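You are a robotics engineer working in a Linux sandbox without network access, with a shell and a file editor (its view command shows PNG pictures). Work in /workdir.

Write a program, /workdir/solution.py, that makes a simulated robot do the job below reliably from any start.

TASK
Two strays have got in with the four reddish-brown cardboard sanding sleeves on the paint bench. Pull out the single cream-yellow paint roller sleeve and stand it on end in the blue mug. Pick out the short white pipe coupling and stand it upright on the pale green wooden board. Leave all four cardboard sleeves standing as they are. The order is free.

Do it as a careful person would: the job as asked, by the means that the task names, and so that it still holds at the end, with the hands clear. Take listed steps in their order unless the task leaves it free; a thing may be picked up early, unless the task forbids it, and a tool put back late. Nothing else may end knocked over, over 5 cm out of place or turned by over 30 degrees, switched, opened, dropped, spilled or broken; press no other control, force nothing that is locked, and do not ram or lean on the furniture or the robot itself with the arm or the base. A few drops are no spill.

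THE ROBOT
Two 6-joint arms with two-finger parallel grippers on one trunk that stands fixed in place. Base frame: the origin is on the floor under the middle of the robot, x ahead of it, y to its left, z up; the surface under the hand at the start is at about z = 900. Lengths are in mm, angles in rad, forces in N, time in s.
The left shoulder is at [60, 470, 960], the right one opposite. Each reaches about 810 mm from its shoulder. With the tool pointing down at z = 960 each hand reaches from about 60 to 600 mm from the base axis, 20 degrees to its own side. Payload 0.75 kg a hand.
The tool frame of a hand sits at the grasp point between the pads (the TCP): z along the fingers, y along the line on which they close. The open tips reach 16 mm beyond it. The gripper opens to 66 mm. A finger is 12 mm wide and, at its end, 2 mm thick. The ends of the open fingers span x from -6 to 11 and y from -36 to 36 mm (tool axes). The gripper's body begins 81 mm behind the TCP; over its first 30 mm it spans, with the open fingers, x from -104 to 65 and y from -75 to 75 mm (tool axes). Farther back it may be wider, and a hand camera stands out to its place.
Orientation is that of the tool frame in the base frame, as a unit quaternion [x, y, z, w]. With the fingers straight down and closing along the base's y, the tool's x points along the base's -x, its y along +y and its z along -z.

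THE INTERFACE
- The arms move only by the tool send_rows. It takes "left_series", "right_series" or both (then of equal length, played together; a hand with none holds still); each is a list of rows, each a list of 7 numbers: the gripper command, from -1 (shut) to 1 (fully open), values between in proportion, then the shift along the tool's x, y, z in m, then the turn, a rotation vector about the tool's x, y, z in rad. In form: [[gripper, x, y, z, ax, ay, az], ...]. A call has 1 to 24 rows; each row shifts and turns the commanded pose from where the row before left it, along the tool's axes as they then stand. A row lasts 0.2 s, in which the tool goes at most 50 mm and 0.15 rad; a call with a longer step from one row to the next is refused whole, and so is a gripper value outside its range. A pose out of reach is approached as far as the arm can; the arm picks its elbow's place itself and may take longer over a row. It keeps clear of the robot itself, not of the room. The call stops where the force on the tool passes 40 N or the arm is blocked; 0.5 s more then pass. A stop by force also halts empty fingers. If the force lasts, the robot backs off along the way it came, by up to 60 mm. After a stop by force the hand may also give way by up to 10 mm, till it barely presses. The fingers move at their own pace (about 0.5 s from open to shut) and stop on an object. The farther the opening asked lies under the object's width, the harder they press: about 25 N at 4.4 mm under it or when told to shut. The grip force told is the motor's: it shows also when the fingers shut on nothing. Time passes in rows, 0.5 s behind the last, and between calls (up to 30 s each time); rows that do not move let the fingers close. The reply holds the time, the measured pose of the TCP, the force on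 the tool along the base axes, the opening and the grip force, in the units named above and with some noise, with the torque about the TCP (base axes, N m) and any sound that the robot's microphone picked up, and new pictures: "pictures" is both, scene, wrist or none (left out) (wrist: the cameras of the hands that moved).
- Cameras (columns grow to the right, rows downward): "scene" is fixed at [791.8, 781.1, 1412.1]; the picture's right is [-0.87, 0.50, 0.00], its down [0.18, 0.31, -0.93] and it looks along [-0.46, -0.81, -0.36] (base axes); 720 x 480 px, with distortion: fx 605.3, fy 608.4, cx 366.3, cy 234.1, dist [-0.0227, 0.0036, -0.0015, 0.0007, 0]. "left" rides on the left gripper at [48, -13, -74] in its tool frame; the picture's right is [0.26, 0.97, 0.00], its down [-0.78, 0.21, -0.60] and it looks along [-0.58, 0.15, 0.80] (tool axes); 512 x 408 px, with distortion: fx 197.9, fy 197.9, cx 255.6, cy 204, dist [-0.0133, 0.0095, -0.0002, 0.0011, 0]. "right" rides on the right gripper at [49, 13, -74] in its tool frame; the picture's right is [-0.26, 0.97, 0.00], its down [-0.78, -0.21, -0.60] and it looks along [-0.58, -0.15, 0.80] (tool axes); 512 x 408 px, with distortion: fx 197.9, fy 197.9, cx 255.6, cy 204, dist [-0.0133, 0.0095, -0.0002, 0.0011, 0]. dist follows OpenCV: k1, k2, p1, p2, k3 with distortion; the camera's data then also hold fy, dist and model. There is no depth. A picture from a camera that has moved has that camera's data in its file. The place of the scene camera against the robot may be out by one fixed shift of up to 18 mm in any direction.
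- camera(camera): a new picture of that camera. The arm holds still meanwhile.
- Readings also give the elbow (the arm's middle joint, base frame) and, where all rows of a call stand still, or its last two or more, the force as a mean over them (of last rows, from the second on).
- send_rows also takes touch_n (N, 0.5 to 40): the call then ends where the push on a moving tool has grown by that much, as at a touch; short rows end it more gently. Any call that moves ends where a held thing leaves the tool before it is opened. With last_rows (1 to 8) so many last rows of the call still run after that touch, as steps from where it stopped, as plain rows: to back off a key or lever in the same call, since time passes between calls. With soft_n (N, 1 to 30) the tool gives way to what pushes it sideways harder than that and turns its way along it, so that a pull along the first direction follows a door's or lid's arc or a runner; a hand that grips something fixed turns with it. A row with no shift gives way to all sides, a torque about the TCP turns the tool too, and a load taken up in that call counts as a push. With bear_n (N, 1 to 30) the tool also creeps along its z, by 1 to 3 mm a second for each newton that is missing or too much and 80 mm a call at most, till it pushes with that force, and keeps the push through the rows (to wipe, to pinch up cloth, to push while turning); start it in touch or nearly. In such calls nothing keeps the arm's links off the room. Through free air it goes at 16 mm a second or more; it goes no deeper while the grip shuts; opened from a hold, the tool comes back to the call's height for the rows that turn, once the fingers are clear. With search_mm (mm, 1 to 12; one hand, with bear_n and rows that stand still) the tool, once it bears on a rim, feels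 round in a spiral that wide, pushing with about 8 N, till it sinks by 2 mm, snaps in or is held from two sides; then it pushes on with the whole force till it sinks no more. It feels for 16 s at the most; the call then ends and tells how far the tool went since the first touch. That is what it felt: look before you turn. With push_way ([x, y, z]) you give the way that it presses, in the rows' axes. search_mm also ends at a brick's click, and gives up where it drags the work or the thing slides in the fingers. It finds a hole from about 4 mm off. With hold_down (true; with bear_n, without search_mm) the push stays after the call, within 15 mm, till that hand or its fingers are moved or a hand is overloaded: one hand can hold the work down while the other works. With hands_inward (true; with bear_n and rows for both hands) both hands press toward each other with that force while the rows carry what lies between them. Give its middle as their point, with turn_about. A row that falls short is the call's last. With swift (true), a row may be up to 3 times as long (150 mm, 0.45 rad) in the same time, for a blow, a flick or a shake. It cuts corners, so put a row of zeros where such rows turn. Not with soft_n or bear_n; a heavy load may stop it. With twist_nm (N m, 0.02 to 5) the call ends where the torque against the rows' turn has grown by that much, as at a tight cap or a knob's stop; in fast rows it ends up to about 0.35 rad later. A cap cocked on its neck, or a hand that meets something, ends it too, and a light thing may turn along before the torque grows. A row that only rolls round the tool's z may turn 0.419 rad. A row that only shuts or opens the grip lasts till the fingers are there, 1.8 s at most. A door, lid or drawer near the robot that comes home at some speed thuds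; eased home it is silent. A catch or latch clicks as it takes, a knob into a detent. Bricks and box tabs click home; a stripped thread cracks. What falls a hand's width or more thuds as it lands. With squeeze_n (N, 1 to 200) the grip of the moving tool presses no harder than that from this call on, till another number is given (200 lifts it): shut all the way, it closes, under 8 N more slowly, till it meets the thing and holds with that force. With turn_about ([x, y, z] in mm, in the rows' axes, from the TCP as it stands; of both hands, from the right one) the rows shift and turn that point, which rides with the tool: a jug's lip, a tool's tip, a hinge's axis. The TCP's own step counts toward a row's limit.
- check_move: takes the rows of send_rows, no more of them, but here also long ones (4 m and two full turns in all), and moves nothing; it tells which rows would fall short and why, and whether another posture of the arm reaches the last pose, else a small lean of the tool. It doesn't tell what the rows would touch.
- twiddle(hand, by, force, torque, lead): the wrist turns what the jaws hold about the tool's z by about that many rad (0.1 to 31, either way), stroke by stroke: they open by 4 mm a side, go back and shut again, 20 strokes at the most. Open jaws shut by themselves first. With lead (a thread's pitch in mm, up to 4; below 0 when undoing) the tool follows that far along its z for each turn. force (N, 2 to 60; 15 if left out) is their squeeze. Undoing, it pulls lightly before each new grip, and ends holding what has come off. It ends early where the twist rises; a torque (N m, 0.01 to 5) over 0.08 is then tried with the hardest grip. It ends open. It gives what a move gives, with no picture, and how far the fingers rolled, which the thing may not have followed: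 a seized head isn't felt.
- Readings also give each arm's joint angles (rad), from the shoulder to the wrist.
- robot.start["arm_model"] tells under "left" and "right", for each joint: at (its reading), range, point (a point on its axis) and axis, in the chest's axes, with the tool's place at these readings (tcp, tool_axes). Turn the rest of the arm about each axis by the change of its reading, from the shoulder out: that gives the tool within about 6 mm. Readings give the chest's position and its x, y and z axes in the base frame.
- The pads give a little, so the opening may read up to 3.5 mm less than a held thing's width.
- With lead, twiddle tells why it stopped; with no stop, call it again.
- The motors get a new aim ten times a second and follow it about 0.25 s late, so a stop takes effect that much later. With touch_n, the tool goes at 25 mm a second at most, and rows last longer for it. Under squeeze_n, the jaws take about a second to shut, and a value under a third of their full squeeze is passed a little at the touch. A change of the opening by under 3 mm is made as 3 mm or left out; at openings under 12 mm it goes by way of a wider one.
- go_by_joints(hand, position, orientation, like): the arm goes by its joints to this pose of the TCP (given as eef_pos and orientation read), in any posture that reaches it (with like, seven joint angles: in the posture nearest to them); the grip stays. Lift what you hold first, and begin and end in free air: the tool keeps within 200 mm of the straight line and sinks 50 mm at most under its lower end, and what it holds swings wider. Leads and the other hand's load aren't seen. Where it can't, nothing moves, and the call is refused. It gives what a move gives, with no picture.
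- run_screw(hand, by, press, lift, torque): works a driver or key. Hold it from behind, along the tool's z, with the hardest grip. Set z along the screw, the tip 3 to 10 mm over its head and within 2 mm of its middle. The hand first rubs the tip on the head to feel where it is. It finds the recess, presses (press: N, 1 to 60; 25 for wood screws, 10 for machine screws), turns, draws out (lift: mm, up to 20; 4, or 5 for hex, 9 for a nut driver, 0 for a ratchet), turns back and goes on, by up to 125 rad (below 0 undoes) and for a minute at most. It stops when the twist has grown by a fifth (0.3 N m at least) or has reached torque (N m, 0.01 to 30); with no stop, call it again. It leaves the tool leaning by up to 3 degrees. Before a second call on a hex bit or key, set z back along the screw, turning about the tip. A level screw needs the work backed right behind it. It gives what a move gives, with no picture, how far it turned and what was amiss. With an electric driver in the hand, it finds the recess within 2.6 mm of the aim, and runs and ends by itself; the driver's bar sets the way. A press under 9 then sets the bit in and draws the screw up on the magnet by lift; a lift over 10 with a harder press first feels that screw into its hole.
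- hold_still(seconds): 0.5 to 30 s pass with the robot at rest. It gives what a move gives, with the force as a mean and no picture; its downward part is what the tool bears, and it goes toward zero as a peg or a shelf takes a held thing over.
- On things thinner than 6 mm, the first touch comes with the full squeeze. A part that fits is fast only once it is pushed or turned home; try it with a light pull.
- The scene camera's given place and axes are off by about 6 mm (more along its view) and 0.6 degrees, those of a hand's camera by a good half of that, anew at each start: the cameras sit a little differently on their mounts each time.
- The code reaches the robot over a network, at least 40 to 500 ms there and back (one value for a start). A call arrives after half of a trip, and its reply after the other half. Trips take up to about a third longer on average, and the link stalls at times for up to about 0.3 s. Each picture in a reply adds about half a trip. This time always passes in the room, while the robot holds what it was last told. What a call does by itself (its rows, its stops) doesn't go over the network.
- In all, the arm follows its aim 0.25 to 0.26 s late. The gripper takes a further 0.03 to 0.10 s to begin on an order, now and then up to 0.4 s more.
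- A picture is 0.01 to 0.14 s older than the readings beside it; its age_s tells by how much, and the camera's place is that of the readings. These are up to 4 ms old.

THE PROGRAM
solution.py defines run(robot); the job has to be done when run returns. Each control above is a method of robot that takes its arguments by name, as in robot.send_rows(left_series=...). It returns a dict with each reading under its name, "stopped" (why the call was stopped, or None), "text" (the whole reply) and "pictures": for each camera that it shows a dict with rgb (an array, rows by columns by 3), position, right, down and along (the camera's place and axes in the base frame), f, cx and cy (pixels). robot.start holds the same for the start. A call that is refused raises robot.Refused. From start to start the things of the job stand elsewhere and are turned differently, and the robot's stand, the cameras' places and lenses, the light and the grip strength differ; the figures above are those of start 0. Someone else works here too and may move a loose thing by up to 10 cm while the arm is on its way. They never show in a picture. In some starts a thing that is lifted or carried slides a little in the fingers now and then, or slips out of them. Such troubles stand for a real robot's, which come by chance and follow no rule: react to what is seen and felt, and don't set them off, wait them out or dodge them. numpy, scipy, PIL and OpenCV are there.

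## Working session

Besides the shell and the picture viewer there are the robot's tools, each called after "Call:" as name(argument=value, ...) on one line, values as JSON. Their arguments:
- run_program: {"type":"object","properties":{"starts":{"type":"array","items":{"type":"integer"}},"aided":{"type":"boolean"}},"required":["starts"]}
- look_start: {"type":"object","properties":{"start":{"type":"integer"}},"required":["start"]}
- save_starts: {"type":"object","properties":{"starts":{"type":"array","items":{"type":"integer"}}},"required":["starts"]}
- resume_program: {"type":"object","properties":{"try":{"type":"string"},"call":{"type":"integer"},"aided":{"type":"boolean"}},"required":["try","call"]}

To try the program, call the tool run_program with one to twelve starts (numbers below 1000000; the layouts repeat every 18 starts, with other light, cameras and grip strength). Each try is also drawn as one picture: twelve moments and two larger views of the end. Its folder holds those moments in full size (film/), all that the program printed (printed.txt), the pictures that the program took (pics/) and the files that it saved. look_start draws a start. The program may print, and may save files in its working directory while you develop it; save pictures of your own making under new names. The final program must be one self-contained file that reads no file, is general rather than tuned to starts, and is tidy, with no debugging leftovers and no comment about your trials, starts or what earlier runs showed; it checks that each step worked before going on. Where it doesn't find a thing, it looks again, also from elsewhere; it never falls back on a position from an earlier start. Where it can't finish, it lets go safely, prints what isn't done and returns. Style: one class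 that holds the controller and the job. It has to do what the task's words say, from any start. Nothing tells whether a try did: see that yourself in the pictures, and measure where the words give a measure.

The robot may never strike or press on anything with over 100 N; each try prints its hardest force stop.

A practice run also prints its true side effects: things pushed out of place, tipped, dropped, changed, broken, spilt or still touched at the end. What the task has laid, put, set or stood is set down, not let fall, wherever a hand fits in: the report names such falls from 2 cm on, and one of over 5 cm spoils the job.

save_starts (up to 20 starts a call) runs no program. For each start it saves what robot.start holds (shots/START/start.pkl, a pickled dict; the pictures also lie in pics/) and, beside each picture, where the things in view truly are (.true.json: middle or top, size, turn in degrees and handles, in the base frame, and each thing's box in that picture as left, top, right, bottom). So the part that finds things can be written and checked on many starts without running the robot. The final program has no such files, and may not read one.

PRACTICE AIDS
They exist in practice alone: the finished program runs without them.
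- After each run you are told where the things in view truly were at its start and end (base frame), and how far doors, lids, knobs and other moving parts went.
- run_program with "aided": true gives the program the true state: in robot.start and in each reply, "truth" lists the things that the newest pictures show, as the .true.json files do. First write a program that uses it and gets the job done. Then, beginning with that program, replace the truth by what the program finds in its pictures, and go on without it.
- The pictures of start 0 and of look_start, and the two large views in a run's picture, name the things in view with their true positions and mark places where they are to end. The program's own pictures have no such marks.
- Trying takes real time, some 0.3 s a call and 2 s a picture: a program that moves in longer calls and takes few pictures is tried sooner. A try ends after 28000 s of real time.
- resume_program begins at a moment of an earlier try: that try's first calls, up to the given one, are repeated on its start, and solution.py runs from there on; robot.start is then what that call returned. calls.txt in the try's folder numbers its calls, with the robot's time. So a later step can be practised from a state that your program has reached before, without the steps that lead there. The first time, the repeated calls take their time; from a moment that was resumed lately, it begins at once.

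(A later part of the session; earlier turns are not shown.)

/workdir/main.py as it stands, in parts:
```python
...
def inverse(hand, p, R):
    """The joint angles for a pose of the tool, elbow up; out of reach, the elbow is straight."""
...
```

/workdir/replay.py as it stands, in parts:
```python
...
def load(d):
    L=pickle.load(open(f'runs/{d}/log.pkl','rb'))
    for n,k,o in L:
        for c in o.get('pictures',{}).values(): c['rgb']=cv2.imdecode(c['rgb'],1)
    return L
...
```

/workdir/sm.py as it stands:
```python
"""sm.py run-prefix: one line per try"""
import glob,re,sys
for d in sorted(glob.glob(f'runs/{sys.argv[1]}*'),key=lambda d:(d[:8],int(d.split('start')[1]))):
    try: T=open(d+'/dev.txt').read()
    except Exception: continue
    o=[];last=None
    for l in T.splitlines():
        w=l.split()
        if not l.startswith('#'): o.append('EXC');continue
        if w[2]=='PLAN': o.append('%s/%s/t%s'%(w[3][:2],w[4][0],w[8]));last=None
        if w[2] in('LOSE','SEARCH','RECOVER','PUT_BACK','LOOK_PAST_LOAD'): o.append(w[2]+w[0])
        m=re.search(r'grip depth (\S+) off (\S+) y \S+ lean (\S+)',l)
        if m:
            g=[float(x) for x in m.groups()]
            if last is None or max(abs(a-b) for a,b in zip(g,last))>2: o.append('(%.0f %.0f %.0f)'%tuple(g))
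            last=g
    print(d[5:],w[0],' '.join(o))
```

Call:
run_program(starts=[18,30,21,31,32,33,41,43], aided=true)

```text
start 18: the program ran to its end; ended at 112 s after 73 calls; force stops 0; side effects: none; picture: runs/012_start18/film.png
truly, at the start (base frame, mm): small roller sleeve middle [451.0, -154.0, 950.0], turned 0.0 degrees; mug middle [430.0, -276.0, 947.0], turned 56.0 degrees; drain coupling middle [429.0, -76.0, 922.0], turned 144.0 degrees; old painted drawer front middle [342.0, 140.0, 909.0], turned 89.0 degrees; sanding sleeve middle [576.0, -175.0, 950.0], turned -124.0 degrees; sanding sleeve middle [590.0, -96.0, 950.0], turned 180.0 degrees; sanding sleeve middle [727.0, -140.0, 950.0], turned 26.0 degrees; sanding sleeve middle [730.0, -50.0, 950.0], turned -59.0 degrees; primed drawer front middle [398.0, 454.0, 909.0], turned -88.0 degrees; sanding pad middle [398.0, -420.0, 914.0], turned -80.0 degrees; open paint can middle [638.0, 434.0, 937.0], turned -90.0 degrees; paint brush middle [559.0, 249.0, 908.0], turned 88.0 degrees
truly, at the end (base frame, mm): small roller sleeve middle [418.0, -291.0, 957.0], turned -7.0 degrees; mug middle [430.0, -276.0, 947.0], turned 56.0 degrees; drain coupling middle [343.0, 141.0, 940.0], turned 155.0 degrees; old painted drawer front middle [342.0, 140.0, 909.0], turned 89.0 degrees; sanding sleeve middle [576.0, -175.0, 950.0], turned -124.0 degrees; sanding sleeve middle [590.0, -96.0, 950.0], turned 180.0 degrees; sanding sleeve middle [727.0, -140.0, 950.0], turned 26.0 degrees; sanding sleeve middle [730.0, -50.0, 950.0], turned -59.0 degrees; sanding pad middle [398.0, -420.0, 914.0], turned -80.0 degrees; primed drawer front middle [398.0, 454.0, 909.0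], turned -88.0 degrees; paint brush middle [559.0, 249.0, 908.0], turned 88.0 degrees; open paint can middle [638.0, 434.0, 937.0], turned -90.0 degrees
truly, parts that move: finishing drawer slides from 0 (shut) to 340 (open) mm: 0 at the start, 0 to 0 on the way, 0 at the end

start 30: the program ran to its end; ended at 128 s after 79 calls; force stops 0; side effects: none; picture: runs/012_start30/film.png
truly, at the start (base frame, mm): small roller sleeve middle [371.0, -12.0, 950.0], turned 170.0 degrees; mug middle [464.0, -107.0, 947.0], turned -7.0 degrees; drain coupling middle [338.0, 174.0, 922.0], turned 128.0 degrees; old painted drawer front middle [410.0, 350.0, 909.0], turned -180.0 degrees; sanding sleeve middle [571.0, -20.0, 950.0], turned 3.0 degrees; sanding sleeve middle [590.0, 90.0, 950.0], turned 180.0 degrees; sanding sleeve middle [685.0, 41.0, 950.0], turned 100.0 degrees; sanding sleeve middle [689.0, 179.0, 950.0], turned -32.0 degrees; subway tile middle [505.0, -653.0, 939.0], turned -92.0 degrees; subway tile middle [507.0, -654.0, 931.0], turned -88.0 degrees; sanding pad middle [398.0, -220.0, 914.0], turned -80.0 degrees; subway tile middle [504.0, -655.0, 923.0], turned -88.0 degrees; subway tile middle [508.0, -654.0, 915.0], turned -90.0 degrees; subway tile middle [602.0, -656.0, 939.0], turned -91.0 degrees; subway tile middle [604.0, -654.0, 931.0], turned -91.0 degrees; subway tile middle [603.0, -655.0, 923.0], turned -89.0 degrees
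truly, at the end (base frame, mm): small roller sleeve middle [446.0, -104.0, 957.0], turned 102.0 degrees; mug middle [464.0, -107.0, 947.0], turned -7.0 degrees; drain coupling middle [408.0, 351.0, 940.0], turned 159.0 degrees; old painted drawer front middle [410.0, 350.0, 909.0], turned 180.0 degrees; sanding sleeve middle [571.0, -20.0, 950.0], turned 3.0 degrees; sanding sleeve middle [590.0, 90.0, 950.0], turned 180.0 degrees; sanding sleeve middle [685.0, 41.0, 950.0], turned 100.0 degrees; sanding sleeve middle [689.0, 179.0, 950.0], turned -32.0 degrees; sanding pad middle [398.0, -220.0, 914.0], turned -80.0 degrees; primed drawer front middle [398.0, 640.0, 909.0], turned -88.0 degrees; paint brush middle [559.0, 435.0, 908.0], turned 88.0 degrees; subway tile middle [505.0, -653.0, 939.0], turned -92.0 degrees; subway tile middle [507.0, -654.0, 931.0], turned -88.0 degrees; subway tile middle [504.0, -655.0, 923.0], turned -88.0 degrees; subway tile middle [508.0, -654.0, 915.0], turned -90.0 degrees
truly, parts that move: finishing drawer slides from 0 (shut) to 340 (open) mm: 0 at the start, 0 to 0 on the way, 0 at the end

start 21: the program ran to its end; ended at 135 s after 87 calls; force stops 0; side effects: none; picture: runs/012_start21/film.png
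truly, at the start (base frame, mm): small roller sleeve middle [551.0, -110.0, 950.0], turned -32.0 degrees; mug middle [633.0, -266.0, 947.0], turned -120.0 degrees; drain coupling middle [640.0, 22.0, 922.0], turned 58.0 degrees; old painted drawer front middle [493.0, 237.0, 909.0], turned 34.0 degrees; sanding sleeve middle [706.0, -107.0, 950.0], turned 12.0 degrees; sanding sleeve middle [731.0, -23.0, 950.0], turned 91.0 degrees; sanding sleeve middle [816.0, -60.0, 950.0], turned 180.0 degrees; sanding sleeve middle [780.0, 169.0, 950.0], turned -19.0 degrees; primed drawer front middle [544.0, 550.0, 909.0], turned -88.0 degrees; sanding pad middle [448.0, -470.0, 914.0], turned -80.0 degrees
truly, at the end (base frame, mm): small roller sleeve middle [643.0, -250.0, 957.0], turned -56.0 degrees; mug middle [633.0, -266.0, 947.0], turned -120.0 degrees; drain coupling middle [493.0, 235.0, 940.0], turned 50.0 degrees; old painted drawer front middle [493.0, 237.0, 909.0], turned 34.0 degrees; sanding sleeve middle [706.0, -107.0, 950.0], turned 12.0 degrees; sanding sleeve middle [731.0, -23.0, 950.0], turned 91.0 degrees; sanding sleeve middle [816.0, -60.0, 950.0], turned 180.0 degrees; sanding sleeve middle [780.0, 169.0, 950.0], turned -19.0 degrees; sanding pad middle [448.0, -470.0, 914.0], turned -80.0 degrees; primed drawer front middle [544.0, 550.0, 909.0], turned -88.0 degrees
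truly, parts that move: finishing drawer slides from 0 (shut) to 340 (open) mm: 0 at the start, 0 to 0 on the way, 0 at the end; heat gun trigger slides from 0 (shut) to 8 (open) mm: -0 at the start, -0 to -0 on the way, -0 at the end; water spray bottle trigger turns from 0 (shut) to 20 (open) degrees: -0 at the start, -0 to -0 on the way, -0 at the end; masking drawer slides from 0 (shut) to 340 (open) mm: 0 at the start, 0 to 0 on the way, 0 at the end

start 31: the program ran to its end; ended at 131 s after 86 calls; force stops 0; side effects: none; picture: runs/012_start31/film.png
truly, at the start (base frame, mm): small roller sleeve middle [550.0, -159.0, 950.0], turned -180.0 degrees; mug middle [531.0, -309.0, 947.0], turned 47.0 degrees; drain coupling middle [627.0, -21.0, 922.0], turned -33.0 degrees; old painted drawer front middle [476.0, 144.0, 909.0], turned -164.0 degrees; sanding sleeve middle [681.0, -188.0, 950.0], turned 159.0 degrees; sanding sleeve middle [720.0, -22.0, 950.0], turned -133.0 degrees; sanding sleeve middle [849.0, -85.0, 950.0], turned 28.0 degrees; sanding sleeve middle [777.0, 91.0, 950.0], turned -131.0 degrees; primed drawer front middle [528.0, 500.0, 909.0], turned -88.0 degrees; grout sponge middle [428.0, 780.0, 916.0]; sanding pad middle [448.0, -520.0, 914.0], turned -80.0 degrees
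truly, at the end (base frame, mm): small roller sleeve middle [518.0, -323.0, 957.0], turned 124.0 degrees; mug middle [531.0, -309.0, 947.0], turned 47.0 degrees; drain coupling middle [476.0, 147.0, 940.0], turned -23.0 degrees; old painted drawer front middle [476.0, 144.0, 909.0], turned -164.0 degrees; sanding sleeve middle [681.0, -188.0, 950.0], turned 159.0 degrees; sanding sleeve middle [720.0, -22.0, 950.0], turned -133.0 degrees; sanding sleeve middle [849.0, -85.0, 950.0], turned 28.0 degrees; sanding sleeve middle [777.0, 91.0, 950.0], turned -131.0 degrees; sanding pad middle [448.0, -520.0, 914.0], turned -80.0 degrees; primed drawer front middle [528.0, 500.0, 909.0], turned -88.0 degrees
truly, parts that move: finishing drawer slides from 0 (shut) to 340 (open) mm: 0 at the start, 0 to 0 on the way, 0 at the end; water spray bottle trigger turns from 0 (shut) to 20 (open) degrees: -0 at the start, -0 to -0 on the way, -0 at the end; masking drawer slides from 0 (shut) to 340 (open) mm: 0 at the start, 0 to 0 on the way, 0 at the end

start 32: the program ran to its end; ended at 123 s after 81 calls; force stops 0; side effects: none; picture: runs/012_start32/film.png
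truly, at the start (base frame, mm): small roller sleeve middle [516.0, -122.0, 950.0], turned -129.0 degrees; mug middle [382.0, -151.0, 947.0], turned 128.0 degrees; drain coupling middle [529.0, 22.0, 922.0], turned -11.0 degrees; old painted drawer front middle [431.0, 194.0, 909.0], turned 93.0 degrees; sanding sleeve middle [637.0, -186.0, 950.0], turned 134.0 degrees; sanding sleeve middle [604.0, 26.0, 950.0], turned -82.0 degrees; sanding sleeve middle [704.0, -46.0, 950.0], turned -113.0 degrees; sanding sleeve middle [669.0, 113.0, 950.0], turned -66.0 degrees; primed drawer front middle [448.0, 516.0, 909.0], turned -88.0 degrees; sanding pad middle [448.0, -470.0, 914.0], turned -80.0 degrees; paint brush middle [609.0, 311.0, 908.0], turned 88.0 degrees
truly, at the end (base frame, mm): small roller sleeve middle [394.0, -167.0, 957.0], turned -136.0 degrees; mug middle [382.0, -151.0, 947.0], turned 128.0 degrees; drain coupling middle [435.0, 193.0, 940.0], turned 1.0 degrees; old painted drawer front middle [431.0, 194.0, 909.0], turned 93.0 degrees; sanding sleeve middle [637.0, -186.0, 950.0], turned 134.0 degrees; sanding sleeve middle [604.0, 26.0, 950.0], turned -82.0 degrees; sanding sleeve middle [704.0, -46.0, 950.0], turned -113.0 degrees; sanding sleeve middle [669.0, 113.0, 950.0], turned -66.0 degrees; sanding pad middle [448.0, -470.0, 914.0], turned -80.0 degrees; primed drawer front middle [448.0, 516.0, 909.0], turned -88.0 degrees; paint brush middle [609.0, 311.0, 908.0], turned 88.0 degrees
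truly, parts that move: finishing drawer slides from 0 (shut) to 340 (open) mm: 0 at the start, 0 to 0 on the way, 0 at the end; masking drawer slides from 0 (shut) to 340 (open) mm: 0 at the start, 0 to 0 on the way, 0 at the end

start 33: the program ran to its end; ended at 128 s after 74 calls; force stops 0; side effects: none; picture: runs/012_start33/film.png
truly, at the start (base frame, mm): small roller sleeve middle [474.0, -142.0, 950.0], turned -168.0 degrees; mug middle [413.0, -262.0, 947.0], turned 126.0 degrees; drain coupling middle [502.0, -49.0, 922.0], turned 58.0 degrees; old painted drawer front middle [427.0, 111.0, 909.0], turned -167.0 degrees; sanding sleeve middle [621.0, -173.0, 950.0], turned -167.0 degrees; sanding sleeve middle [629.0, -26.0, 950.0], turned -62.0 degrees; sanding sleeve middle [746.0, -123.0, 950.0], turned -119.0 degrees; sanding sleeve middle [707.0, 69.0, 950.0], turned 27.0 degrees; primed drawer front middle [448.0, 468.0, 909.0], turned -88.0 degrees; sanding pad middle [448.0, -420.0, 914.0], turned -80.0 degrees
truly, at the end (base frame, mm): small roller sleeve middle [422.0, -277.0, 957.0], turned -174.0 degrees; mug middle [413.0, -262.0, 947.0], turned 126.0 degrees; drain coupling middle [427.0, 110.0, 940.0], turned 65.0 degrees; old painted drawer front middle [427.0, 111.0, 909.0], turned -167.0 degrees; sanding sleeve middle [621.0, -173.0, 950.0], turned -167.0 degrees; sanding sleeve middle [629.0, -26.0, 950.0], turned -62.0 degrees; sanding sleeve middle [746.0, -123.0, 950.0], turned -119.0 degrees; sanding sleeve middle [707.0, 69.0, 950.0], turned 27.0 degrees; sanding pad middle [448.0, -420.0, 914.0], turned -80.0 degrees; primed drawer front middle [448.0, 468.0, 909.0], turned -88.0 degrees
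truly, parts that move: finishing drawer slides from 0 (shut) to 340 (open) mm: 0 at the start, 0 to 0 on the way, 0 at the end; masking drawer slides from 0 (shut) to 340 (open) mm: 0 at the start, 0 to 0 on the way, 0 at the end

start 41: the program ran to its end; ended at 116 s after 73 calls; force stops 0; side effects: none; picture: runs/012_start41/film.png
truly, at the start (base frame, mm): small roller sleeve middle [442.0, -74.0, 950.0], turned -68.0 degrees; mug middle [412.0, -209.0, 947.0], turned -103.0 degrees; drain coupling middle [395.0, 28.0, 922.0], turned -169.0 degrees; old painted drawer front middle [393.0, 280.0, 909.0], turned -2.0 degrees; sanding sleeve middle [561.0, -57.0, 950.0], turned 110.0 degrees; sanding sleeve middle [561.0, 41.0, 950.0], turned 45.0 degrees; sanding sleeve middle [661.0, -22.0, 950.0], turned 177.0 degrees; sanding sleeve middle [683.0, 157.0, 950.0], turned 126.0 degrees; sanding pad middle [398.0, -420.0, 914.0], turned -80.0 degrees; primed drawer front middle [398.0, 559.0, 909.0], turned -88.0 degrees; paint brush middle [559.0, 354.0, 908.0], turned 88.0 degrees; open paint can middle [638.0, 539.0, 937.0], turned -90.0 degrees
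truly, at the end (base frame, mm): small roller sleeve middle [417.0, -194.0, 957.0], turned -92.0 degrees; mug middle [412.0, -209.0, 947.0], turned -103.0 degrees; drain coupling middle [393.0, 279.0, 940.0], turned -147.0 degrees; old painted drawer front middle [393.0, 280.0, 909.0], turned -2.0 degrees; sanding sleeve middle [561.0, -57.0, 950.0], turned 110.0 degrees; sanding sleeve middle [561.0, 41.0, 950.0], turned 45.0 degrees; sanding sleeve middle [661.0, -22.0, 950.0], turned 177.0 degrees; sanding sleeve middle [683.0, 157.0, 950.0], turned 126.0 degrees; sanding pad middle [398.0, -420.0, 914.0], turned -80.0 degrees; primed drawer front middle [398.0, 559.0, 909.0], turned -88.0 degrees; paint brush middle [559.0, 354.0, 908.0], turned 88.0 degrees
truly, parts that move: finishing drawer slides from 0 (shut) to 340 (open) mm: 0 at the start, 0 to 0 on the way, 0 at the end

start 43: the program ran to its end; ended at 162 s after 105 calls; force stops 2, the hardest at 40 N; side effects: none; picture: runs/012_start43/film.png
truly, at the start (base frame, mm): small roller sleeve middle [631.0, -145.0, 950.0], turned 27.0 degrees; mug middle [560.0, -354.0, 947.0], turned -70.0 degrees; drain coupling middle [667.0, 49.0, 922.0], turned 121.0 degrees; old painted drawer front middle [529.0, 218.0, 909.0], turned 174.0 degrees; sanding sleeve middle [732.0, -138.0, 950.0], turned -13.0 degrees; sanding sleeve middle [717.0, -43.0, 950.0], turned -134.0 degrees; sanding sleeve middle [870.0, -75.0, 950.0], turned -119.0 degrees; sanding sleeve middle [768.0, 93.0, 950.0], turned 13.0 degrees; primed drawer front middle [556.0, 500.0, 909.0], turned -88.0 degrees; grout sponge middle [478.0, 780.0, 916.0]
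truly, at the end (base frame, mm): small roller sleeve middle [552.0, -337.0, 957.0], turned 5.0 degrees; mug middle [560.0, -354.0, 947.0], turned -70.0 degrees; drain coupling middle [529.0, 217.0, 940.0], turned 135.0 degrees; old painted drawer front middle [529.0, 218.0, 909.0], turned 174.0 degrees; sanding sleeve middle [732.0, -138.0, 950.0], turned -13.0 degrees; sanding sleeve middle [717.0, -43.0, 950.0], turned -134.0 degrees; sanding sleeve middle [870.0, -75.0, 950.0], turned -119.0 degrees; sanding sleeve middle [768.0, 93.0, 950.0], turned 13.0 degrees; sanding pad middle [498.0, -520.0, 914.0], turned -80.0 degrees; primed drawer front middle [556.0, 500.0, 909.0], turned -88.0 degrees
truly, parts that move: finishing drawer slides from 0 (shut) to 340 (open) mm: 0 at the start, 0 to 0 on the way, 0 at the end; water spray bottle trigger turns from 0 (shut) to 20 (open) degrees: -0 at the start, -0 to -0 on the way, -0 at the end; masking drawer slides from 0 (shut) to 340 (open) mm: 0 at the start, 0 to 0 on the way, 0 at the end
Trouble: the right arm was stopped: stopped in row 3 (right hand): the force on the tool passed its limit at 40 N (the readings are from after the stop); the commanded pose is now the measured one.
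Trouble: the right arm was stopped: stopped in row 4 (right hand): the force on the tool passed its limit at 40 N (the readings are from after the stop); the commanded pose is now the measured one.
```

```bash
cd /workdir && python3 sm.py 012; grep -n "" runs/012_start43/dev.txt | cut -c1-230 | sed -n 1,140p
```

```text
012_start18 #73 ro/r/t24 (15 0 23) co/l/t36 (8 -0 36)
012_start21 #87 ro/r/t42 ro/r/t48 (16 -0 48) co/l/t60 (20 -1 60)
012_start30 #79 ro/r/t30 (13 -1 30) co/l/t18 (19 0 18)
012_start31 #86 ro/r/t24 ro/r/t18 (14 1 18) co/r/t57 (20 -0 57) (20 -5 60)
012_start32 #81 ro/r/t24 ro/r/t24 (14 -1 24) co/l/t36 (20 -1 36)
012_start33 #74 ro/r/t24 (14 -0 24) co/l/t42 (20 -2 42) (12 -2 42)
012_start41 #73 SEARCH#0 ro/r/t24 (15 1 24) co/l/t18 (21 -1 18)
012_start43 #105 ro/r/t42 ro/r/t42 (15 -0 42) RECOVER#25 PUT_BACK#27 ro/r/t42 (16 -1 42) co/l/t51 (20 -0 51)
1:#0 0s LOOK mu 535,-360,947 e18,24,-0 | ro 615,-168,950 e16,23,0 | bo 515,202,909 e14,16,-0 | co 653,31,923 e14,18,-1 | sl 4
2:#0 0s       s:mu*98/98/12 s:ro*92/92/1 s:bo*99/99/4 s:co*95/95/5 s:sl*99/99/3 s:sl*97/84/2 s:sl*72/61/5 s:sl*97/85/5
3:#0 0s LOOK mu 547,-332,948 e6,-4,-1 | ro 627,-143,950 e4,-2,0 | bo?526,226,909 e3,-8,-0 | co?664,55,923 e3,-6,-1 | sl 4
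4:#0 0s       r:fi99/99/4 r:mu90/88/10 r:ro92/92/11
5:#0 0s LOOK mu?547,-332,948 e6,-4,-1 | ro?627,-143,950 e4,-2,0 | bo?526,226,909 e3,-8,-0 | co?664,55,923 e3,-6,-1 | sl 4
6:#0 0s       l:fi99/99/1
7:#0 0s PICK roller
8:#0 0s PLAN roller right cost 0.3 tilt 42 az 30 mug [30.5 45.4 51.5 -2.4 40.2  2.8]
9:#0 0s travel left [ 270.  410. 1170.]
10:#3 6s   glide l [ 270.  410. 1170.] err [ 1.8 -0.5 -2.4] 0.4deg n 1 F [-2.2, -0.3, 0.7] w 66.1
11:#3 6s travel right [ 557.5 -183.2 1080.1]
12:#5 11s   glide r [ 557.5 -183.2 1080.1] err [ 1.3  2.7 -2.7] 0.5deg n 1 F [19.3, 11.6, 7.7] w 66.1
13:#6 12s LOOK mu 551,-333,948 e3,-3,-1 | ro 629,-142,950 e2,-3,-0 | bo 529,226,909 e0,-8,-0 | co 667,54,922 e-0,-5,-0 | sl 4
14:#6 12s       r:fi93/91/1 r:ro99/99/9 r:bo99/34/1 r:co93/77/1 s:mu98/97/6 s:ro94/94/2 s:bo99/99/2 s:co92/92/1
15:#7 15s   glide r [ 590.3 -165.  1040.8] err [-1.8 -0.2  2.3] 0.7deg n 1 F [-20.5, -10.0, -5.2] w 66.1
16:#8 15s LOOK mu?551,-333,948 e3,-3,-1 | ro 584,-53,950 e2,-3,-0 | bo?529,225,909 e-0,-7,-0 | co?667,53,922 e-0,-4,-0 | sl 4
17:#8 15s       r:fi97/87/1 r:ro0/0/- r:bo57/19/- r:co15/13/- r:ro*84/61/1
18:#9 17s   glide r [ 584.3 -167.5 1049.1] err [ 2.1  1.3 -7.5] 0.8deg n 1 F [22.4, 13.1, 2.9] w 66.1
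19:#9 17s PLAN roller right cost -0.5 tilt 42 az 38 mug [38.7 48.9 44.5 -1.3 43.5  4.3]
20:#9 17s travel right [ 520.2 -102.4 1080.2]
21:#12 21s   glide r [ 520.2 -102.4 1080.2] err [-0.3 -0.2  1.3] 0.3deg n 1 F [20.0, 16.5, 7.7] w 66.1
22:#13 22s LOOK mu 551,-333,948 e3,-3,-1 | ro 584,-53,950 e2,-3,-0 | bo 529,225,909 e-0,-7,0 | co 667,53,922 e-0,-4,-0 | sl 4
23:#13 22s       r:fi99/95/1 r:ro92/92/1 r:bo99/55/1 r:co90/55/1 s:mu98/88/5 s:ro92/92/1 s:bo99/99/2 s:co90/90/1
24:#15 26s   glide r [ 548.4  -80.5 1040.9] err [ 1.  -0.5  1.3] 0.4deg n 2 F [-14.4, -13.2, -5.4] w 66.1
25:#16 26s LOOK mu?551,-333,948 e3,-3,-1 | ro 584,-53,950 e2,-3,-0 | bo 529,224,909 e0,-6,0 | co 667,53,922 e-0,-4,-0 | sl 4
26:#16 26s       r:fi97/87/1 r:ro95/86/1 r:bo99/34/0 r:co85/33/1
27:#17 28s   glide r [ 564.2  -68.4 1018.6] err [ 0.5  0.  -1.5] 0.1deg n 1 F [-19.0, -16.3, -4.3] w 66.1
28:#18 29s LOOK mu?551,-334,948 e3,-2,-1 | ro 584,-53,950 e2,-3,-0 | bo?529,224,909 e0,-6,0 | co?667,53,922 e-0,-4,-0 | sl 4
29:#18 29s       r:fi95/91/0 r:ro94/84/1 r:co79/16/- r:bo*59/21/- r:bo*99/21/- r:bo*99/23/-
30:#19 31s   glide r [581.1 -55.5 994.9] err [-0.8 -0.2 -1.4] 0.2deg n 1 F [-20.8, -16.6, -3.4] w 66.1
31:#20 32s LOOK mu?551,-334,948 e3,-2,-1 | ro 584,-53,950 e2,-3,-0 | bo?529,224,909 e0,-6,0 | co?667,52,922 e-0,-3,-0 | sl 4
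32:#20 32s       r:fi99/76/0 r:ro91/79/1 r:bo*91/19/- r:bo*0/0/- r:bo*0/0/-
33:#21 34s FINGERS 0 56.8 33.2
34:#22 35s   glide r [ 580.5  -54.1 1019.3] err [-0.6 -0.8 -2.4] 0.5deg n 1 F [-8.7, -7.6, -9.8] w 56.8
35:#23 36s LOOK mu?551,-334,948 e3,-2,-1 | ro 582,-53,974 e3,-3,-0 | grip depth 15.1 off -0.2 y -0.0 lean 41.7 roll -0.0 | bo 529,224,909 e0,-6,0 | co?667,52,922 e-0,-3,-0 | sl 4
36:#23 36s       r:ro95/82/0 r:bo99/23/0
37:#23 36s STAND right mug
38:#23 36s travel right [ 547.2 -334.7 1117.6]
39:#25 40s RECOVER
40:#25 40s STAND right None
41:#25 40s travel right [ 522.5   -2.5 1022.6]
42:#27 43s PUT_BACK right
43:#27 43s travel right [ 580.7  -55.2 1022.7]
44:#30 48s   glide r [ 580.7  -55.2 1022.7] err [ 0.3 -1.2 -2.7] 0.5deg n 2 F [-1.4, -1.9, -9.2] w 56.8
45:#31 49s   glide r [580.7 -55.2 993.7] err [0.2 0.3 6.9] 0.5deg n 1 F [23.6, 18.4, 4.4] w 56.8
46:#31 49s RELEASE right
47:#32 50s FINGERS 66.0 66.1 0.0
48:#33 52s   glide r [ 578.4  -56.8 1040.8] err [-1.5 -0.5 -3.9] 0.5deg n 1 F [-0.4, -0.2, -10.0] w 66.1
49:#34 54s   glide r [ 537.1  -87.8 1097.7] err [-0.   0.8  5.8] 0.6deg n 1 F [22.7, 17.4, 8.2] w 66.1
50:#35 55s LOOK mu 550,-334,948 e3,-2,-1 | ro 586,-52,950 e3,-3,-0 | bo 528,224,909 e1,-6,0 | co 667,53,922 e0,-4,-0 | sl 4
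51:#35 55s       r:fi97/85/1 r:ro94/76/1 r:bo99/55/1 r:co90/76/1 s:mu98/88/4 s:ro91/91/1 s:bo99/99/1 s:co91/91/1
52:#35 55s PICK roller
53:#35 55s PLAN roller right cost 0.5 tilt 42 az 38 mug [38.7 49.7 43.2 -1.2 44.1  4.1]
54:#35 55s travel right [ 521.9 -101.1 1080.3]
55:#37 58s   glide r [ 521.9 -101.1 1080.3] err [-0.2  1.  -0.8] 0.2deg n 1 F [20.6, 17.2, 7.0] w 66.1
56:#38 59s LOOK mu 550,-334,948 e3,-2,-1 | ro 586,-52,950 e3,-3,-0 | bo 528,224,909 e1,-6,0 | co 667,53,922 e0,-4,-0 | sl 4
57:#38 59s       r:fi97/91/0 r:ro95/94/2 r:bo99/57/1 r:co92/55/1 s:mu98/88/4 s:ro91/91/1 s:bo99/99/1 s:co90/90/1
58:#40 62s   glide r [ 550.2  -79.5 1041. ] err [1.4 0.2 0.9] 0.3deg n 2 F [-18.7, -16.1, -6.8] w 66.1
59:#41 63s LOOK mu?550,-334,948 e3,-2,-1 | ro 586,-52,950 e3,-3,-0 | bo 528,224,909 e1,-6,0 | co 667,53,922 e0,-4,-0 | sl 4
60:#41 63s       r:fi97/87/0 r:ro90/81/2 r:bo99/35/1 r:co89/34/0
61:#46 69s   glide r [ 566.1  -67.3 1018.7] err [1.4 0.7 0.3] 0.5deg n 5 F [8.4, 7.9, -2.3] w 66.1
62:#47 70s LOOK mu?550,-334,948 e3,-2,-1 | ro 586,-52,950 e3,-3,-0 | bo 528,224,909 e1,-6,0 | co?667,53,922 e0,-4,-0 | sl 4
63:#47 70s       r:fi97/97/1 r:ro90/80/1 r:bo99/23/0 r:co93/20/-
64:#50 74s   glide r [583.  -54.3 995. ] err [-0.5  0.7 -1.1] 0.2deg n 3 F [-8.6, -6.5, 1.0] w 66.1
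65:#51 75s LOOK mu?550,-334,948 e3,-2,-1 | ro 586,-52,950 e3,-3,-0 | bo?528,224,909 e1,-6,0 | co?666,52,922 e1,-3,-0 | sl 4
66:#51 75s       r:fi99/78/0 r:ro94/81/1 r:bo*0/0/- r:bo*0/0/- r:bo*0/0/-
67:#52 77s FINGERS 0 56.6 32.9
68:#53 78s   glide r [ 583.3  -53.2 1018.4] err [ 1.  -1.7 -1.4] 0.7deg n 1 F [-11.0, -8.1, -9.7] w 56.6
69:#54 79s LOOK mu?550,-334,948 e3,-2,-1 | ro 587,-54,975 e3,-3,-1 | grip depth 15.7 off -1.1 y 0.0 lean 41.7 roll -0.0 | bo 528,224,909 e1,-6,0 | co?666,52,922 e1,-3,-0 | sl 4
70:#54 79s       r:ro95/82/1 r:bo99/25/0
71:#54 79s STAND right mug
72:#54 79s travel right [ 547.7 -334.8 1117. ]
73:#57 86s   glide r [ 547.7 -334.8 1117. ] err [-0.9 -1.7  5. ] 1.0deg n 1 F [-10.8, -4.3, -5.0] w 56.6
74:#58 87s LOOK mu 551,-335,948 e2,-2,-1 | ro 549,-336,1077 t0.8 e3,-2,-0 | grip depth 15.6 off -1.4 y 0.1 lean 41.9 roll 0.1 | bo 528,224,909 e1,-6,0 | co 666,52,922 e1,-3,-0 | sl 4
75:#58 87s       r:ro96/84/0 r:co89/46/3 s:mu98/98/3 s:ro78/78/2 s:bo99/99/1 s:co91/91/1
76:#61 91s   glide r [ 548.8 -335.3 1117.1] err [-0.6 -0.1 -1.5] 0.5deg n 3 F [-13.8, -4.0, -9.9] w 56.6
77:#62 92s LOOK mu?551,-335,948 e2,-2,-1 | ro 550,-334,1073 e4,-2,-1 | grip depth 15.4 off -1.2 y 0.2 lean 41.7 roll 0.1 | bo?527,223,909 e2,-5,0 | co 666,52,922 e1,-3,-0 | sl 4
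78:#62 92s       r:ro91/79/0 r:co84/43/1 r:sl*99/20/- r:sl*94/29/- r:sl*99/29/-
79:#63 92s LOOK mu 551,-335,948 e2,-1,-1 | ro 551,-334,1073 e3,-2,-1 | grip depth 15.3 off -1.1 y 0.2 lean 41.7 roll 0.1 | bo 528,224,909 e1,-6,0 | co 666,52,922 e1,-3,-0 | sl 4
80:#63 92s       s:mu97/97/3 s:ro79/56/2 s:bo99/99/1 s:co91/91/1
81:#65 95s   glide r [ 548.6 -335.6 1068.4] err [0.8 0.7 0.5] 0.2deg n 2 F [2.1, 0.5, 6.0] w 56.6
82:#66 96s LOOK mu?551,-335,948 e2,-1,-1 | ro 551,-334,1025 e4,-2,-0 | grip depth 15.8 off -1.3 y 0.2 lean 41.8 roll 0.1 | bo?528,224,909 e1,-6,0 | co 666,52,922 e1,-3,-0 | sl 4
83:#66 96s       r:mu99/19/- r:ro95/74/0 r:co72/25/1 r:sl*99/20/-
84:#67 98s   glide r [ 548.8 -335.7 1014.3] err [-0.7  0.2  0.1] 0.1deg n 1 F [2.5, 1.6, 7.9] w 56.6
85:#67 98s RELEASE right
86:#68 99s FINGERS 61.1 60.8 0.0
87:#69 101s   glide r [ 545.2 -335.8 1057.5] err [-0.9 -2.  -7.7] 1.0deg n 1 F [0.5, 0.7, -11.1] w 60.8
88:#70 103s   glide r [ 496.9 -350.5 1111.5] err [ 0.1 -0.7  3.3] 0.4deg n 1 F [1.1, 0.7, -9.9] w 65.8
89:#71 104s LOOK mu 551,-335,948 e2,-1,-1 | ro 549,-335,957 e3,-2,0 | bo 527,224,909 e2,-6,0 | co 666,52,922 e1,-3,-0 | sl 4
90:#71 104s       r:fi99/99/2 r:mu88/50/6 r:ro97/57/0 r:co90/90/2 s:mu80/68/2 s:ro94/56/2 s:bo99/99/1 s:co90/90/1
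91:#71 104s PICK coupling
92:#71 104s PLAN coupling left cost 3.6 tilt 51 az -30 board [-35.8  65.1  30.8   8.3  33.4 -10.6]
93:#71 104s travel right [ 270. -410. 1170.]
94:#74 110s   glide r [ 270. -410. 1170.] err [ 0.6  0.9 -1. ] 0.4deg n 1 F [0.3, 0.2, 8.5] w 65.8
95:#74 110s travel left [ 584.1   99.8 1005. ]
96:#76 118s   glide l [ 584.1   99.8 1005. ] err [-1.2  1.1  1.7] 0.5deg n 1 F [2.4, -1.9, 6.1] w 66.1
97:#77 119s LOOK mu?551,-335,948 e2,-1,-1 | ro?550,-335,957 e2,-2,0 | bo 528,224,909 e1,-6,0 | co 667,53,922 e0,-4,-0 | sl 4
98:#77 119s       l:fi99/99/2 l:co96/96/4 s:ro64/12/- s:bo99/99/1 s:co91/91/1
99:#78 122s   glide l [620.4  79.6 971.7] err [ 0.7  1.2 -2. ] 0.2deg n 1 F [-17.7, 12.6, -2.1] w 66.1
100:#79 122s LOOK mu?551,-335,948 e2,-1,-1 | ro?550,-335,957 e2,-2,0 | bo?528,224,909 e1,-6,0 | co 667,53,922 e0,-4,-0 | sl 4
101:#79 122s       l:fi99/99/2 l:co98/98/2
102:#80 124s   glide l [640.5  68.1 952.9] err [ 0.2 -0.5  0.4] 0.3deg n 1 F [-21.7, 15.9, -2.4] w 66.1
103:#81 125s LOOK mu?551,-335,948 e2,-1,-1 | ro?550,-335,957 e2,-2,0 | bo?528,224,909 e1,-6,0 | co 666,53,922 e1,-4,-0 | sl 4
104:#81 125s       l:fi99/99/1 l:co99/99/0
105:#82 127s   glide l [662.   55.8 932.9] err [ 0.2  0.2 -0.1] 0.4deg n 1 F [-25.3, 16.9, -1.8] w 66.1
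106:#83 128s LOOK mu?551,-335,948 e2,-1,-1 | ro?550,-335,957 e2,-2,0 | bo?527,224,909 e2,-6,0 | co 666,53,922 e1,-4,-0 | sl 4
107:#83 128s       l:fi97/87/1 l:co66/63/0
108:#84 130s FINGERS 0 54.0 33.1
109:#85 131s   glide l [663.9  56.5 957.6] err [-0.8 -1.4 -1.8] 0.7deg n 1 F [-3.4, 1.8, -5.1] w 54.0
110:#86 132s LOOK mu?551,-335,948 e2,-1,-1 | ro?550,-335,957 e2,-2,0 | bo?528,224,909 e1,-6,0 | co 667,53,946 e1,-4,0 | grip depth 20.1 off -0.5 y 0.2 lean 51.0 roll 0.1 | sl 4
111:#86 132s       l:co82/78/0
112:#86 132s STAND left board
113:#86 132s travel left [523.  225.2 979.7]
114:#88 134s   glide l [660.6  57.2 979.7] err [-0.5 -0.2  1.2] 0.5deg n 1 F [9.5, -8.1, -5.6] w 54.0
115:#90 139s   glide l [523.  225.2 979.7] err [-1.7  1.5  1.4] 0.3deg n 1 F [-9.5, 8.1, -0.1] w 54.0
116:#91 140s LOOK mu 551,-335,948 e2,-1,-1 | ro 550,-335,957 t0.9 e2,-2,0 | bo 528,224,909 e1,-6,0 | co 526,226,974 e2,-7,-1 | grip depth 20.3 off -0.3 y -0.0 lean 50.9 roll 0.0 | sl 4
117:#91 140s       l:bo94/32/3 l:co87/73/1 s:mu80/68/2 s:ro94/56/1 s:bo99/88/1 s:co91/56/1
118:#92 141s   glide l [523.2 225.4 979.4] err [ 0.3 -0.8 -0.6] 0.3deg n 1 F [-10.3, 8.0, -1.6] w 54.0
119:#93 142s LOOK mu?551,-335,948 e2,-1,-1 | ro?550,-335,957 t0.9 e2,-2,0 | bo 528,224,909 e1,-6,0 | co 528,223,969 e2,-6,-1 | grip depth 20.3 off -0.3 y 0.2 lean 51.1 roll 0.0 | sl 4
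120:#93 142s       l:bo99/32/0 l:co87/76/1
121:#95 145s   glide l [523.1 225.3 958.4] err [ 0.   1.  -1.3] 0.3deg n 2 F [0.8, -2.8, 4.9] w 54.0
122:#96 146s LOOK mu?551,-335,948 e2,-1,-1 | ro?550,-335,957 t0.9 e2,-2,0 | bo 528,224,909 e1,-6,0 | co 528,225,947 e1,-7,-1 | grip depth 20.3 off -0.4 y 0.3 lean 51.0 roll 0.2 | sl 4
123:#96 146s       l:bo99/27/0 l:co79/70/0
124:#97 147s   glide l [523.2 225.2 948.9] err [ 0.4 -0.4  1.9] 0.3deg n 1 F [-3.3, 2.9, 3.4] w 54.0
125:#97 147s RELEASE left
126:#98 148s FINGERS 66.0 66.1 0.0
127:#99 150s   glide l [518.7 225.2 991.9] err [ 0.  -0.2 -3.8] 0.4deg n 1 F [2.2, 1.0, -8.7] w 66.1
128:#100 152s   glide l [ 462.8  239.9 1040.7] err [ 0.7 -0.   3.2] 0.4deg n 1 F [11.3, -7.4, -0.8] w 66.1
129:#101 153s LOOK mu 552,-335,948 e2,-1,-1 | ro 550,-335,957 t1.1 e2,-2,0 | bo 528,224,909 e1,-6,0 | co 528,222,941 e1,-5,-1 | sl 4
130:#101 153s       l:fi95/93/1 l:bo92/44/4 l:co98/98/1 s:mu80/68/2 s:ro94/56/1 s:bo99/94/0 s:co91/91/0
131:#101 153s travel left [ 270.  410. 1170.]
132:#104 161s   glide l [ 270.  410. 1170.] err [ 2.3  0.2 -2.7] 0.7deg n 1 F [0.2, 0.3, 2.1] w 66.1
133:#105 161s LOOK mu 552,-335,948 e1,-1,-1 | ro 551,-336,957 t1.2 e1,-1,-0 | bo 528,224,909 e1,-6,0 | co 527,222,941 e2,-5,-1 | sl 4
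134:#105 161s       r:fi99/99/2 r:mu79/64/11 r:ro99/59/2 s:mu80/68/2 s:ro94/56/1 s:bo99/94/0 s:co91/91/0
```

View /workdir/runs/012_start43/film.png

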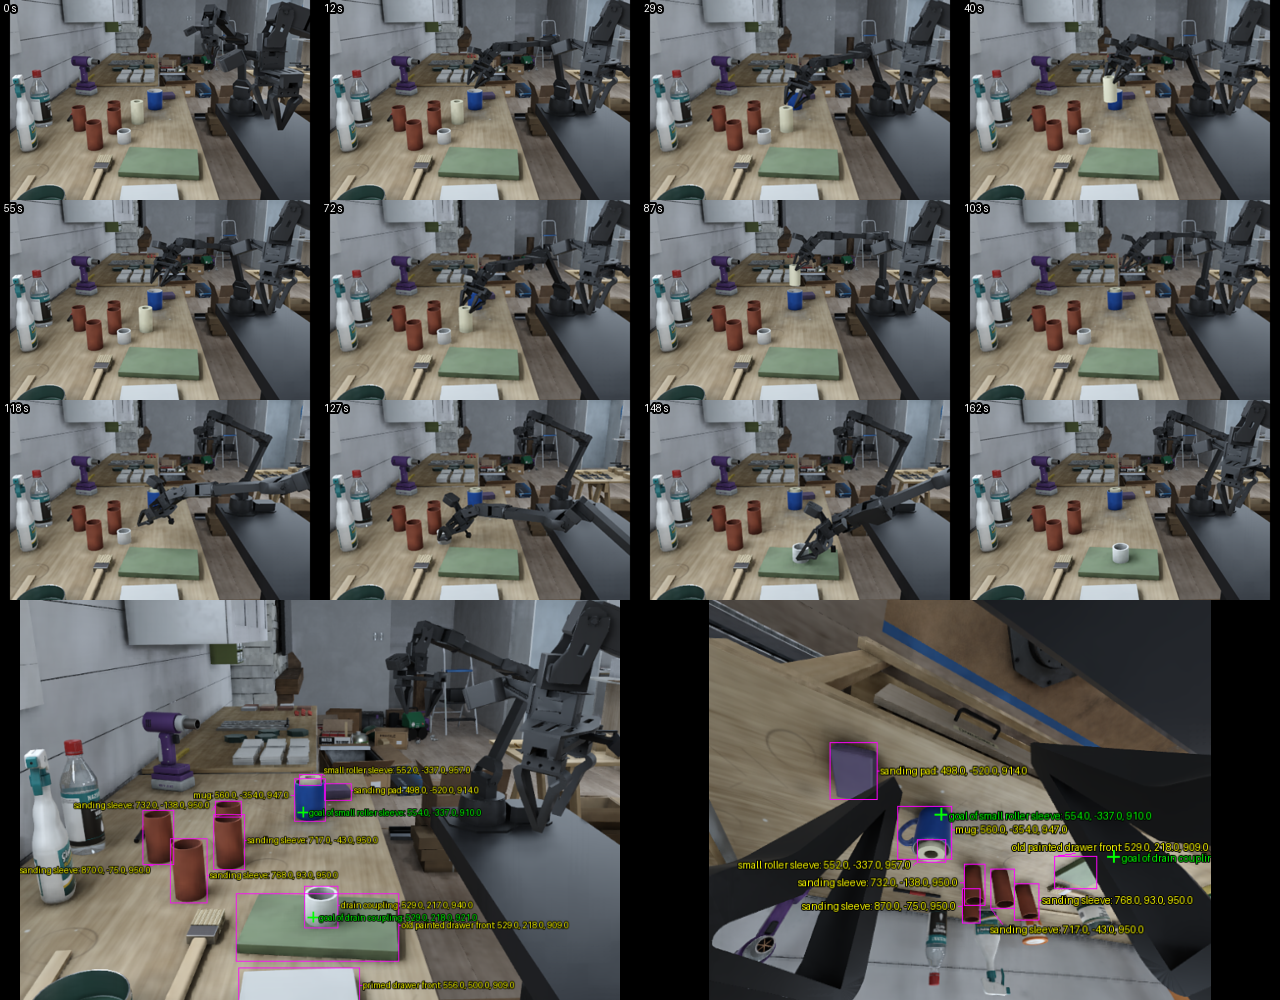

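```bash
cd /workdir && cat txt.py; python3 txt.py 012_start43 22 30 | cut -c1-400
```

```text
import pickle,sys,numpy as np
L=pickle.load(open(f'runs/{sys.argv[1]}/log.pkl','rb'))
for i in range(int(sys.argv[2]),int(sys.argv[3])+1):
    n,k,o=L[i];h='left' if 'left_series' in k else 'right'
    print(i,n,len(k.get(h+'_series',[])),o.get('time_s'),o.get(h+'_eef_pos'),o.get(h+'_width'),o.get(h+'_finger_force'),o.get('stopped'),[l for l in o['text'].splitlines() if not l.startswith(('left','right','time','chest','picture','truth'))][:4] if len(sys.argv)>4 else '',[(t['name'][:5],t['centre']) for t in o.get('truth',[]) if t['name'] in('drain coupling','small roller sleeve')])
22 send_rows 3 35.1 [580.1, -55.6, 1019.2] 56.8 32.6 None  [('small', [585.0, -56.0, 973.0]), ('drain', [667.0, 49.0, 922.0])]
23 send_rows 1 35.9 [580.1, -55.4, 1019.7] 56.8 32.6 None  [('small', [585.0, -56.0, 974.0]), ('drain', [667.0, 49.0, 922.0])]
24 send_rows 10 38.7 [564.3, -68.1, 1111.0] 56.8 33.1 None  [('small', [568.0, -70.0, 1065.0]), ('drain', [667.0, 49.0, 922.0])]
25 send_rows 16 39.8 [564.0, -79.0, 1118.8] 56.8 32.7 stopped in row 3 (right hand): the force on the tool passed its limit at 40 N (the readings are from after the stop); the commanded pose is now the measured one  [('small', [569.0, -80.0, 1073.0]), ('drain', [667.0, 49.0, 922.0])]
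26 send_rows 6 41.6 [515.6, -8.1, 1104.8] 56.8 32.9 None  [('small', [520.0, -10.0, 1060.0]), ('drain', [667.0, 49.0, 922.0])]
27 send_rows 9 42.8 [515.7, -5.4, 1080.4] 56.8 33.0 stopped in row 4 (right hand): the force on the tool passed its limit at 40 N (the readings are from after the stop); the commanded pose is now the measured one  [('small', [520.0, -8.0, 1035.0]), ('drain', [667.0, 49.0, 922.0])]
28 send_rows 6 44.6 [579.0, -58.2, 1087.6] 56.8 33.1 None  [('small', [584.0, -59.0, 1041.0]), ('drain', [667.0, 49.0, 922.0])]
29 send_rows 7 46.6 [581.0, -55.8, 1013.7] 56.8 33.2 None  [('small', [586.0, -57.0, 968.0]), ('drain', [667.0, 49.0, 922.0])]
30 send_rows 2 47.7 [581.4, -56.4, 1021.8] 56.8 33.3 None  [('small', [586.0, -57.0, 976.0]), ('drain', [667.0, 49.0, 922.0])]
```

```bash
cd /workdir && cat > /tmp/a.py <<'E'
import pickle,sys,numpy as np
sys.path.insert(0,'/workdir')
from main import *
np.set_printoptions(suppress=True,precision=2,linewidth=200)
L=pickle.load(open('runs/012_start43/log.pkl','rb'))
for i in range(20,32):
    n,k,o=L[i]
    p=np.array(o['right_eef_pos']);R=Rotation.from_quat(o['right_orientation']).as_matrix()
    print(i,o['right_contact_force'],o['right_wrist_torque'],inverse('right',p,R),o['right_joint angles'] if 'right_joint angles' in o else '')
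print(np.array(L[25][1]['right_series'])*1000)
print(np.array(L[27][1]['right_series'])*1000)
E
python3 /tmp/a.py
```

```text
20 [-18.3, -16.1, -4.7] [-0.3, 0.3, 0.03] [ 0.68  0.85  0.79 -0.02  0.75  0.08] [0.677, 0.654, 0.0, 0.984, -0.023, 0.754, 0.075]
21 [-19.8, -15.9, 0.1] [-0.07, 0.04, 0.0] [ 0.68  0.85  0.78 -0.02  0.76  0.08] [0.677, 0.658, 0.0, 0.974, -0.017, 0.761, 0.075]
22 [-8.7, -7.6, -9.8] [0.24, -0.3, -0.05] [ 0.68  0.85  0.7  -0.02  0.85  0.07] [0.677, 0.656, 0.0, 0.899, -0.017, 0.846, 0.073]
23 [-9.1, -7.8, -9.0] [0.26, -0.32, 0.02] [ 0.68  0.85  0.7  -0.02  0.85  0.07] [0.677, 0.656, 0.0, 0.897, -0.017, 0.848, 0.073]
24 [22.3, 19.7, 6.9] [0.22, -0.29, -0.07] [ 0.68  0.84  0.41 -0.02  1.16  0.07] [0.679, 0.641, 0.0, 0.607, -0.017, 1.164, 0.075]
25 [-25.0, -19.5, -16.4] [0.28, -0.24, 0.0] [ 0.67  0.79  0.46 -0.02  1.15  0.07] [0.665, 0.599, 0.0, 0.658, -0.017, 1.147, 0.072]
26 [-23.1, -25.8, -15.6] [0.23, -0.33, -0.03] [ 0.79  0.85  0.4  -0.01  1.16  0.06] [0.794, 0.661, 0.0, 0.59, -0.009, 1.162, 0.058]
27 [-21.2, -19.9, -12.1] [0.11, -0.27, -0.01] [ 0.8   0.84  0.5  -0.01  1.09  0.05] [0.798, 0.646, 0.0, 0.698, -0.009, 1.086, 0.054]
28 [-16.1, -12.7, -7.1] [-0.17, 0.13, -0.08] [ 0.68  0.88  0.43 -0.03  1.08  0.07] [0.677, 0.686, 0.0, 0.62, -0.026, 1.08, 0.073]
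29 [26.6, 21.0, 5.2] [-0.32, 0.31, 0.02] [ 0.68  0.86  0.71 -0.02  0.84  0.08] [0.677, 0.663, 0.0, 0.901, -0.023, 0.843, 0.079]
30 [-1.4, -1.9, -9.2] [0.29, -0.23, 0.01] [ 0.68  0.85  0.69 -0.03  0.85  0.08] [0.677, 0.658, 0.0, 0.887, -0.028, 0.857, 0.079]
31 [23.6, 18.4, 4.4] [-0.27, 0.34, -0.01] [ 0.68  0.85  0.77 -0.02  0.76  0.07] [0.677, 0.654, 0.0, 0.965, -0.024, 0.766, 0.073]
[[-1000.       0.46   -17.13    -6.89    17.69    -8.92    18.07]
 [-1000.       2.43   -17.06    -6.94    18.29    -1.93    18.  ]
 [-1000.       3.06   -16.88    -6.96    18.31    -1.92    18.  ]
 [-1000.       3.67   -16.69    -6.97    18.34    -1.91    17.99]
 [-1000.       4.29   -16.49    -6.96    18.36    -1.9     17.99]
 [-1000.       4.9    -16.27    -6.93    18.38    -1.89    17.98]
 [-1000.       5.5    -16.04    -6.88    18.41    -1.88    17.98]
 [-1000.       6.1    -15.8     -6.82    18.43    -1.87    17.97]
 [-1000.       6.68   -15.55    -6.74    18.46    -1.86    17.96]
 [-1000.       7.26   -15.29    -6.65    18.48    -1.85    17.96]
 [-1000.       7.84   -15.02    -6.54    18.51    -1.84    17.95]
 [-1000.       8.4    -14.74    -6.41    18.54    -1.83    17.95]
 [-1000.       8.95   -14.45    -6.27    18.56    -1.82    17.94]
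 [-1000.       9.49   -14.16    -6.11    18.59    -1.82    17.94]
 [-1000.      10.01   -13.85    -5.94    18.62    -1.81    17.93]
 [-1000.       0.       0.       0.       0.       0.       0.  ]]
[[-1000.      -0.05    -0.2     -5.11    -0.59   -20.36    -0.47]
 [-1000.       6.43    -0.4      8.       0.25    -2.38    -0.66]
 [-1000.       5.82    -0.36     8.27    -0.27    -2.42    -0.68]
 [-1000.       6.27    -0.38     7.99    -0.27    -2.42    -0.65]
 [-1000.       5.87    -0.36     8.22    -0.27    -2.42    -0.63]
 [-1000.       6.2     -0.38     7.97    -0.27    -2.42    -0.61]
 [-1000.       5.82    -2.31     8.19     1.8     -2.49     1.57]
 [-1000.      17.41    -0.76    22.49     0.94    25.56    -0.76]
 [-1000.       0.       0.       0.       0.       0.       0.  ]]
```

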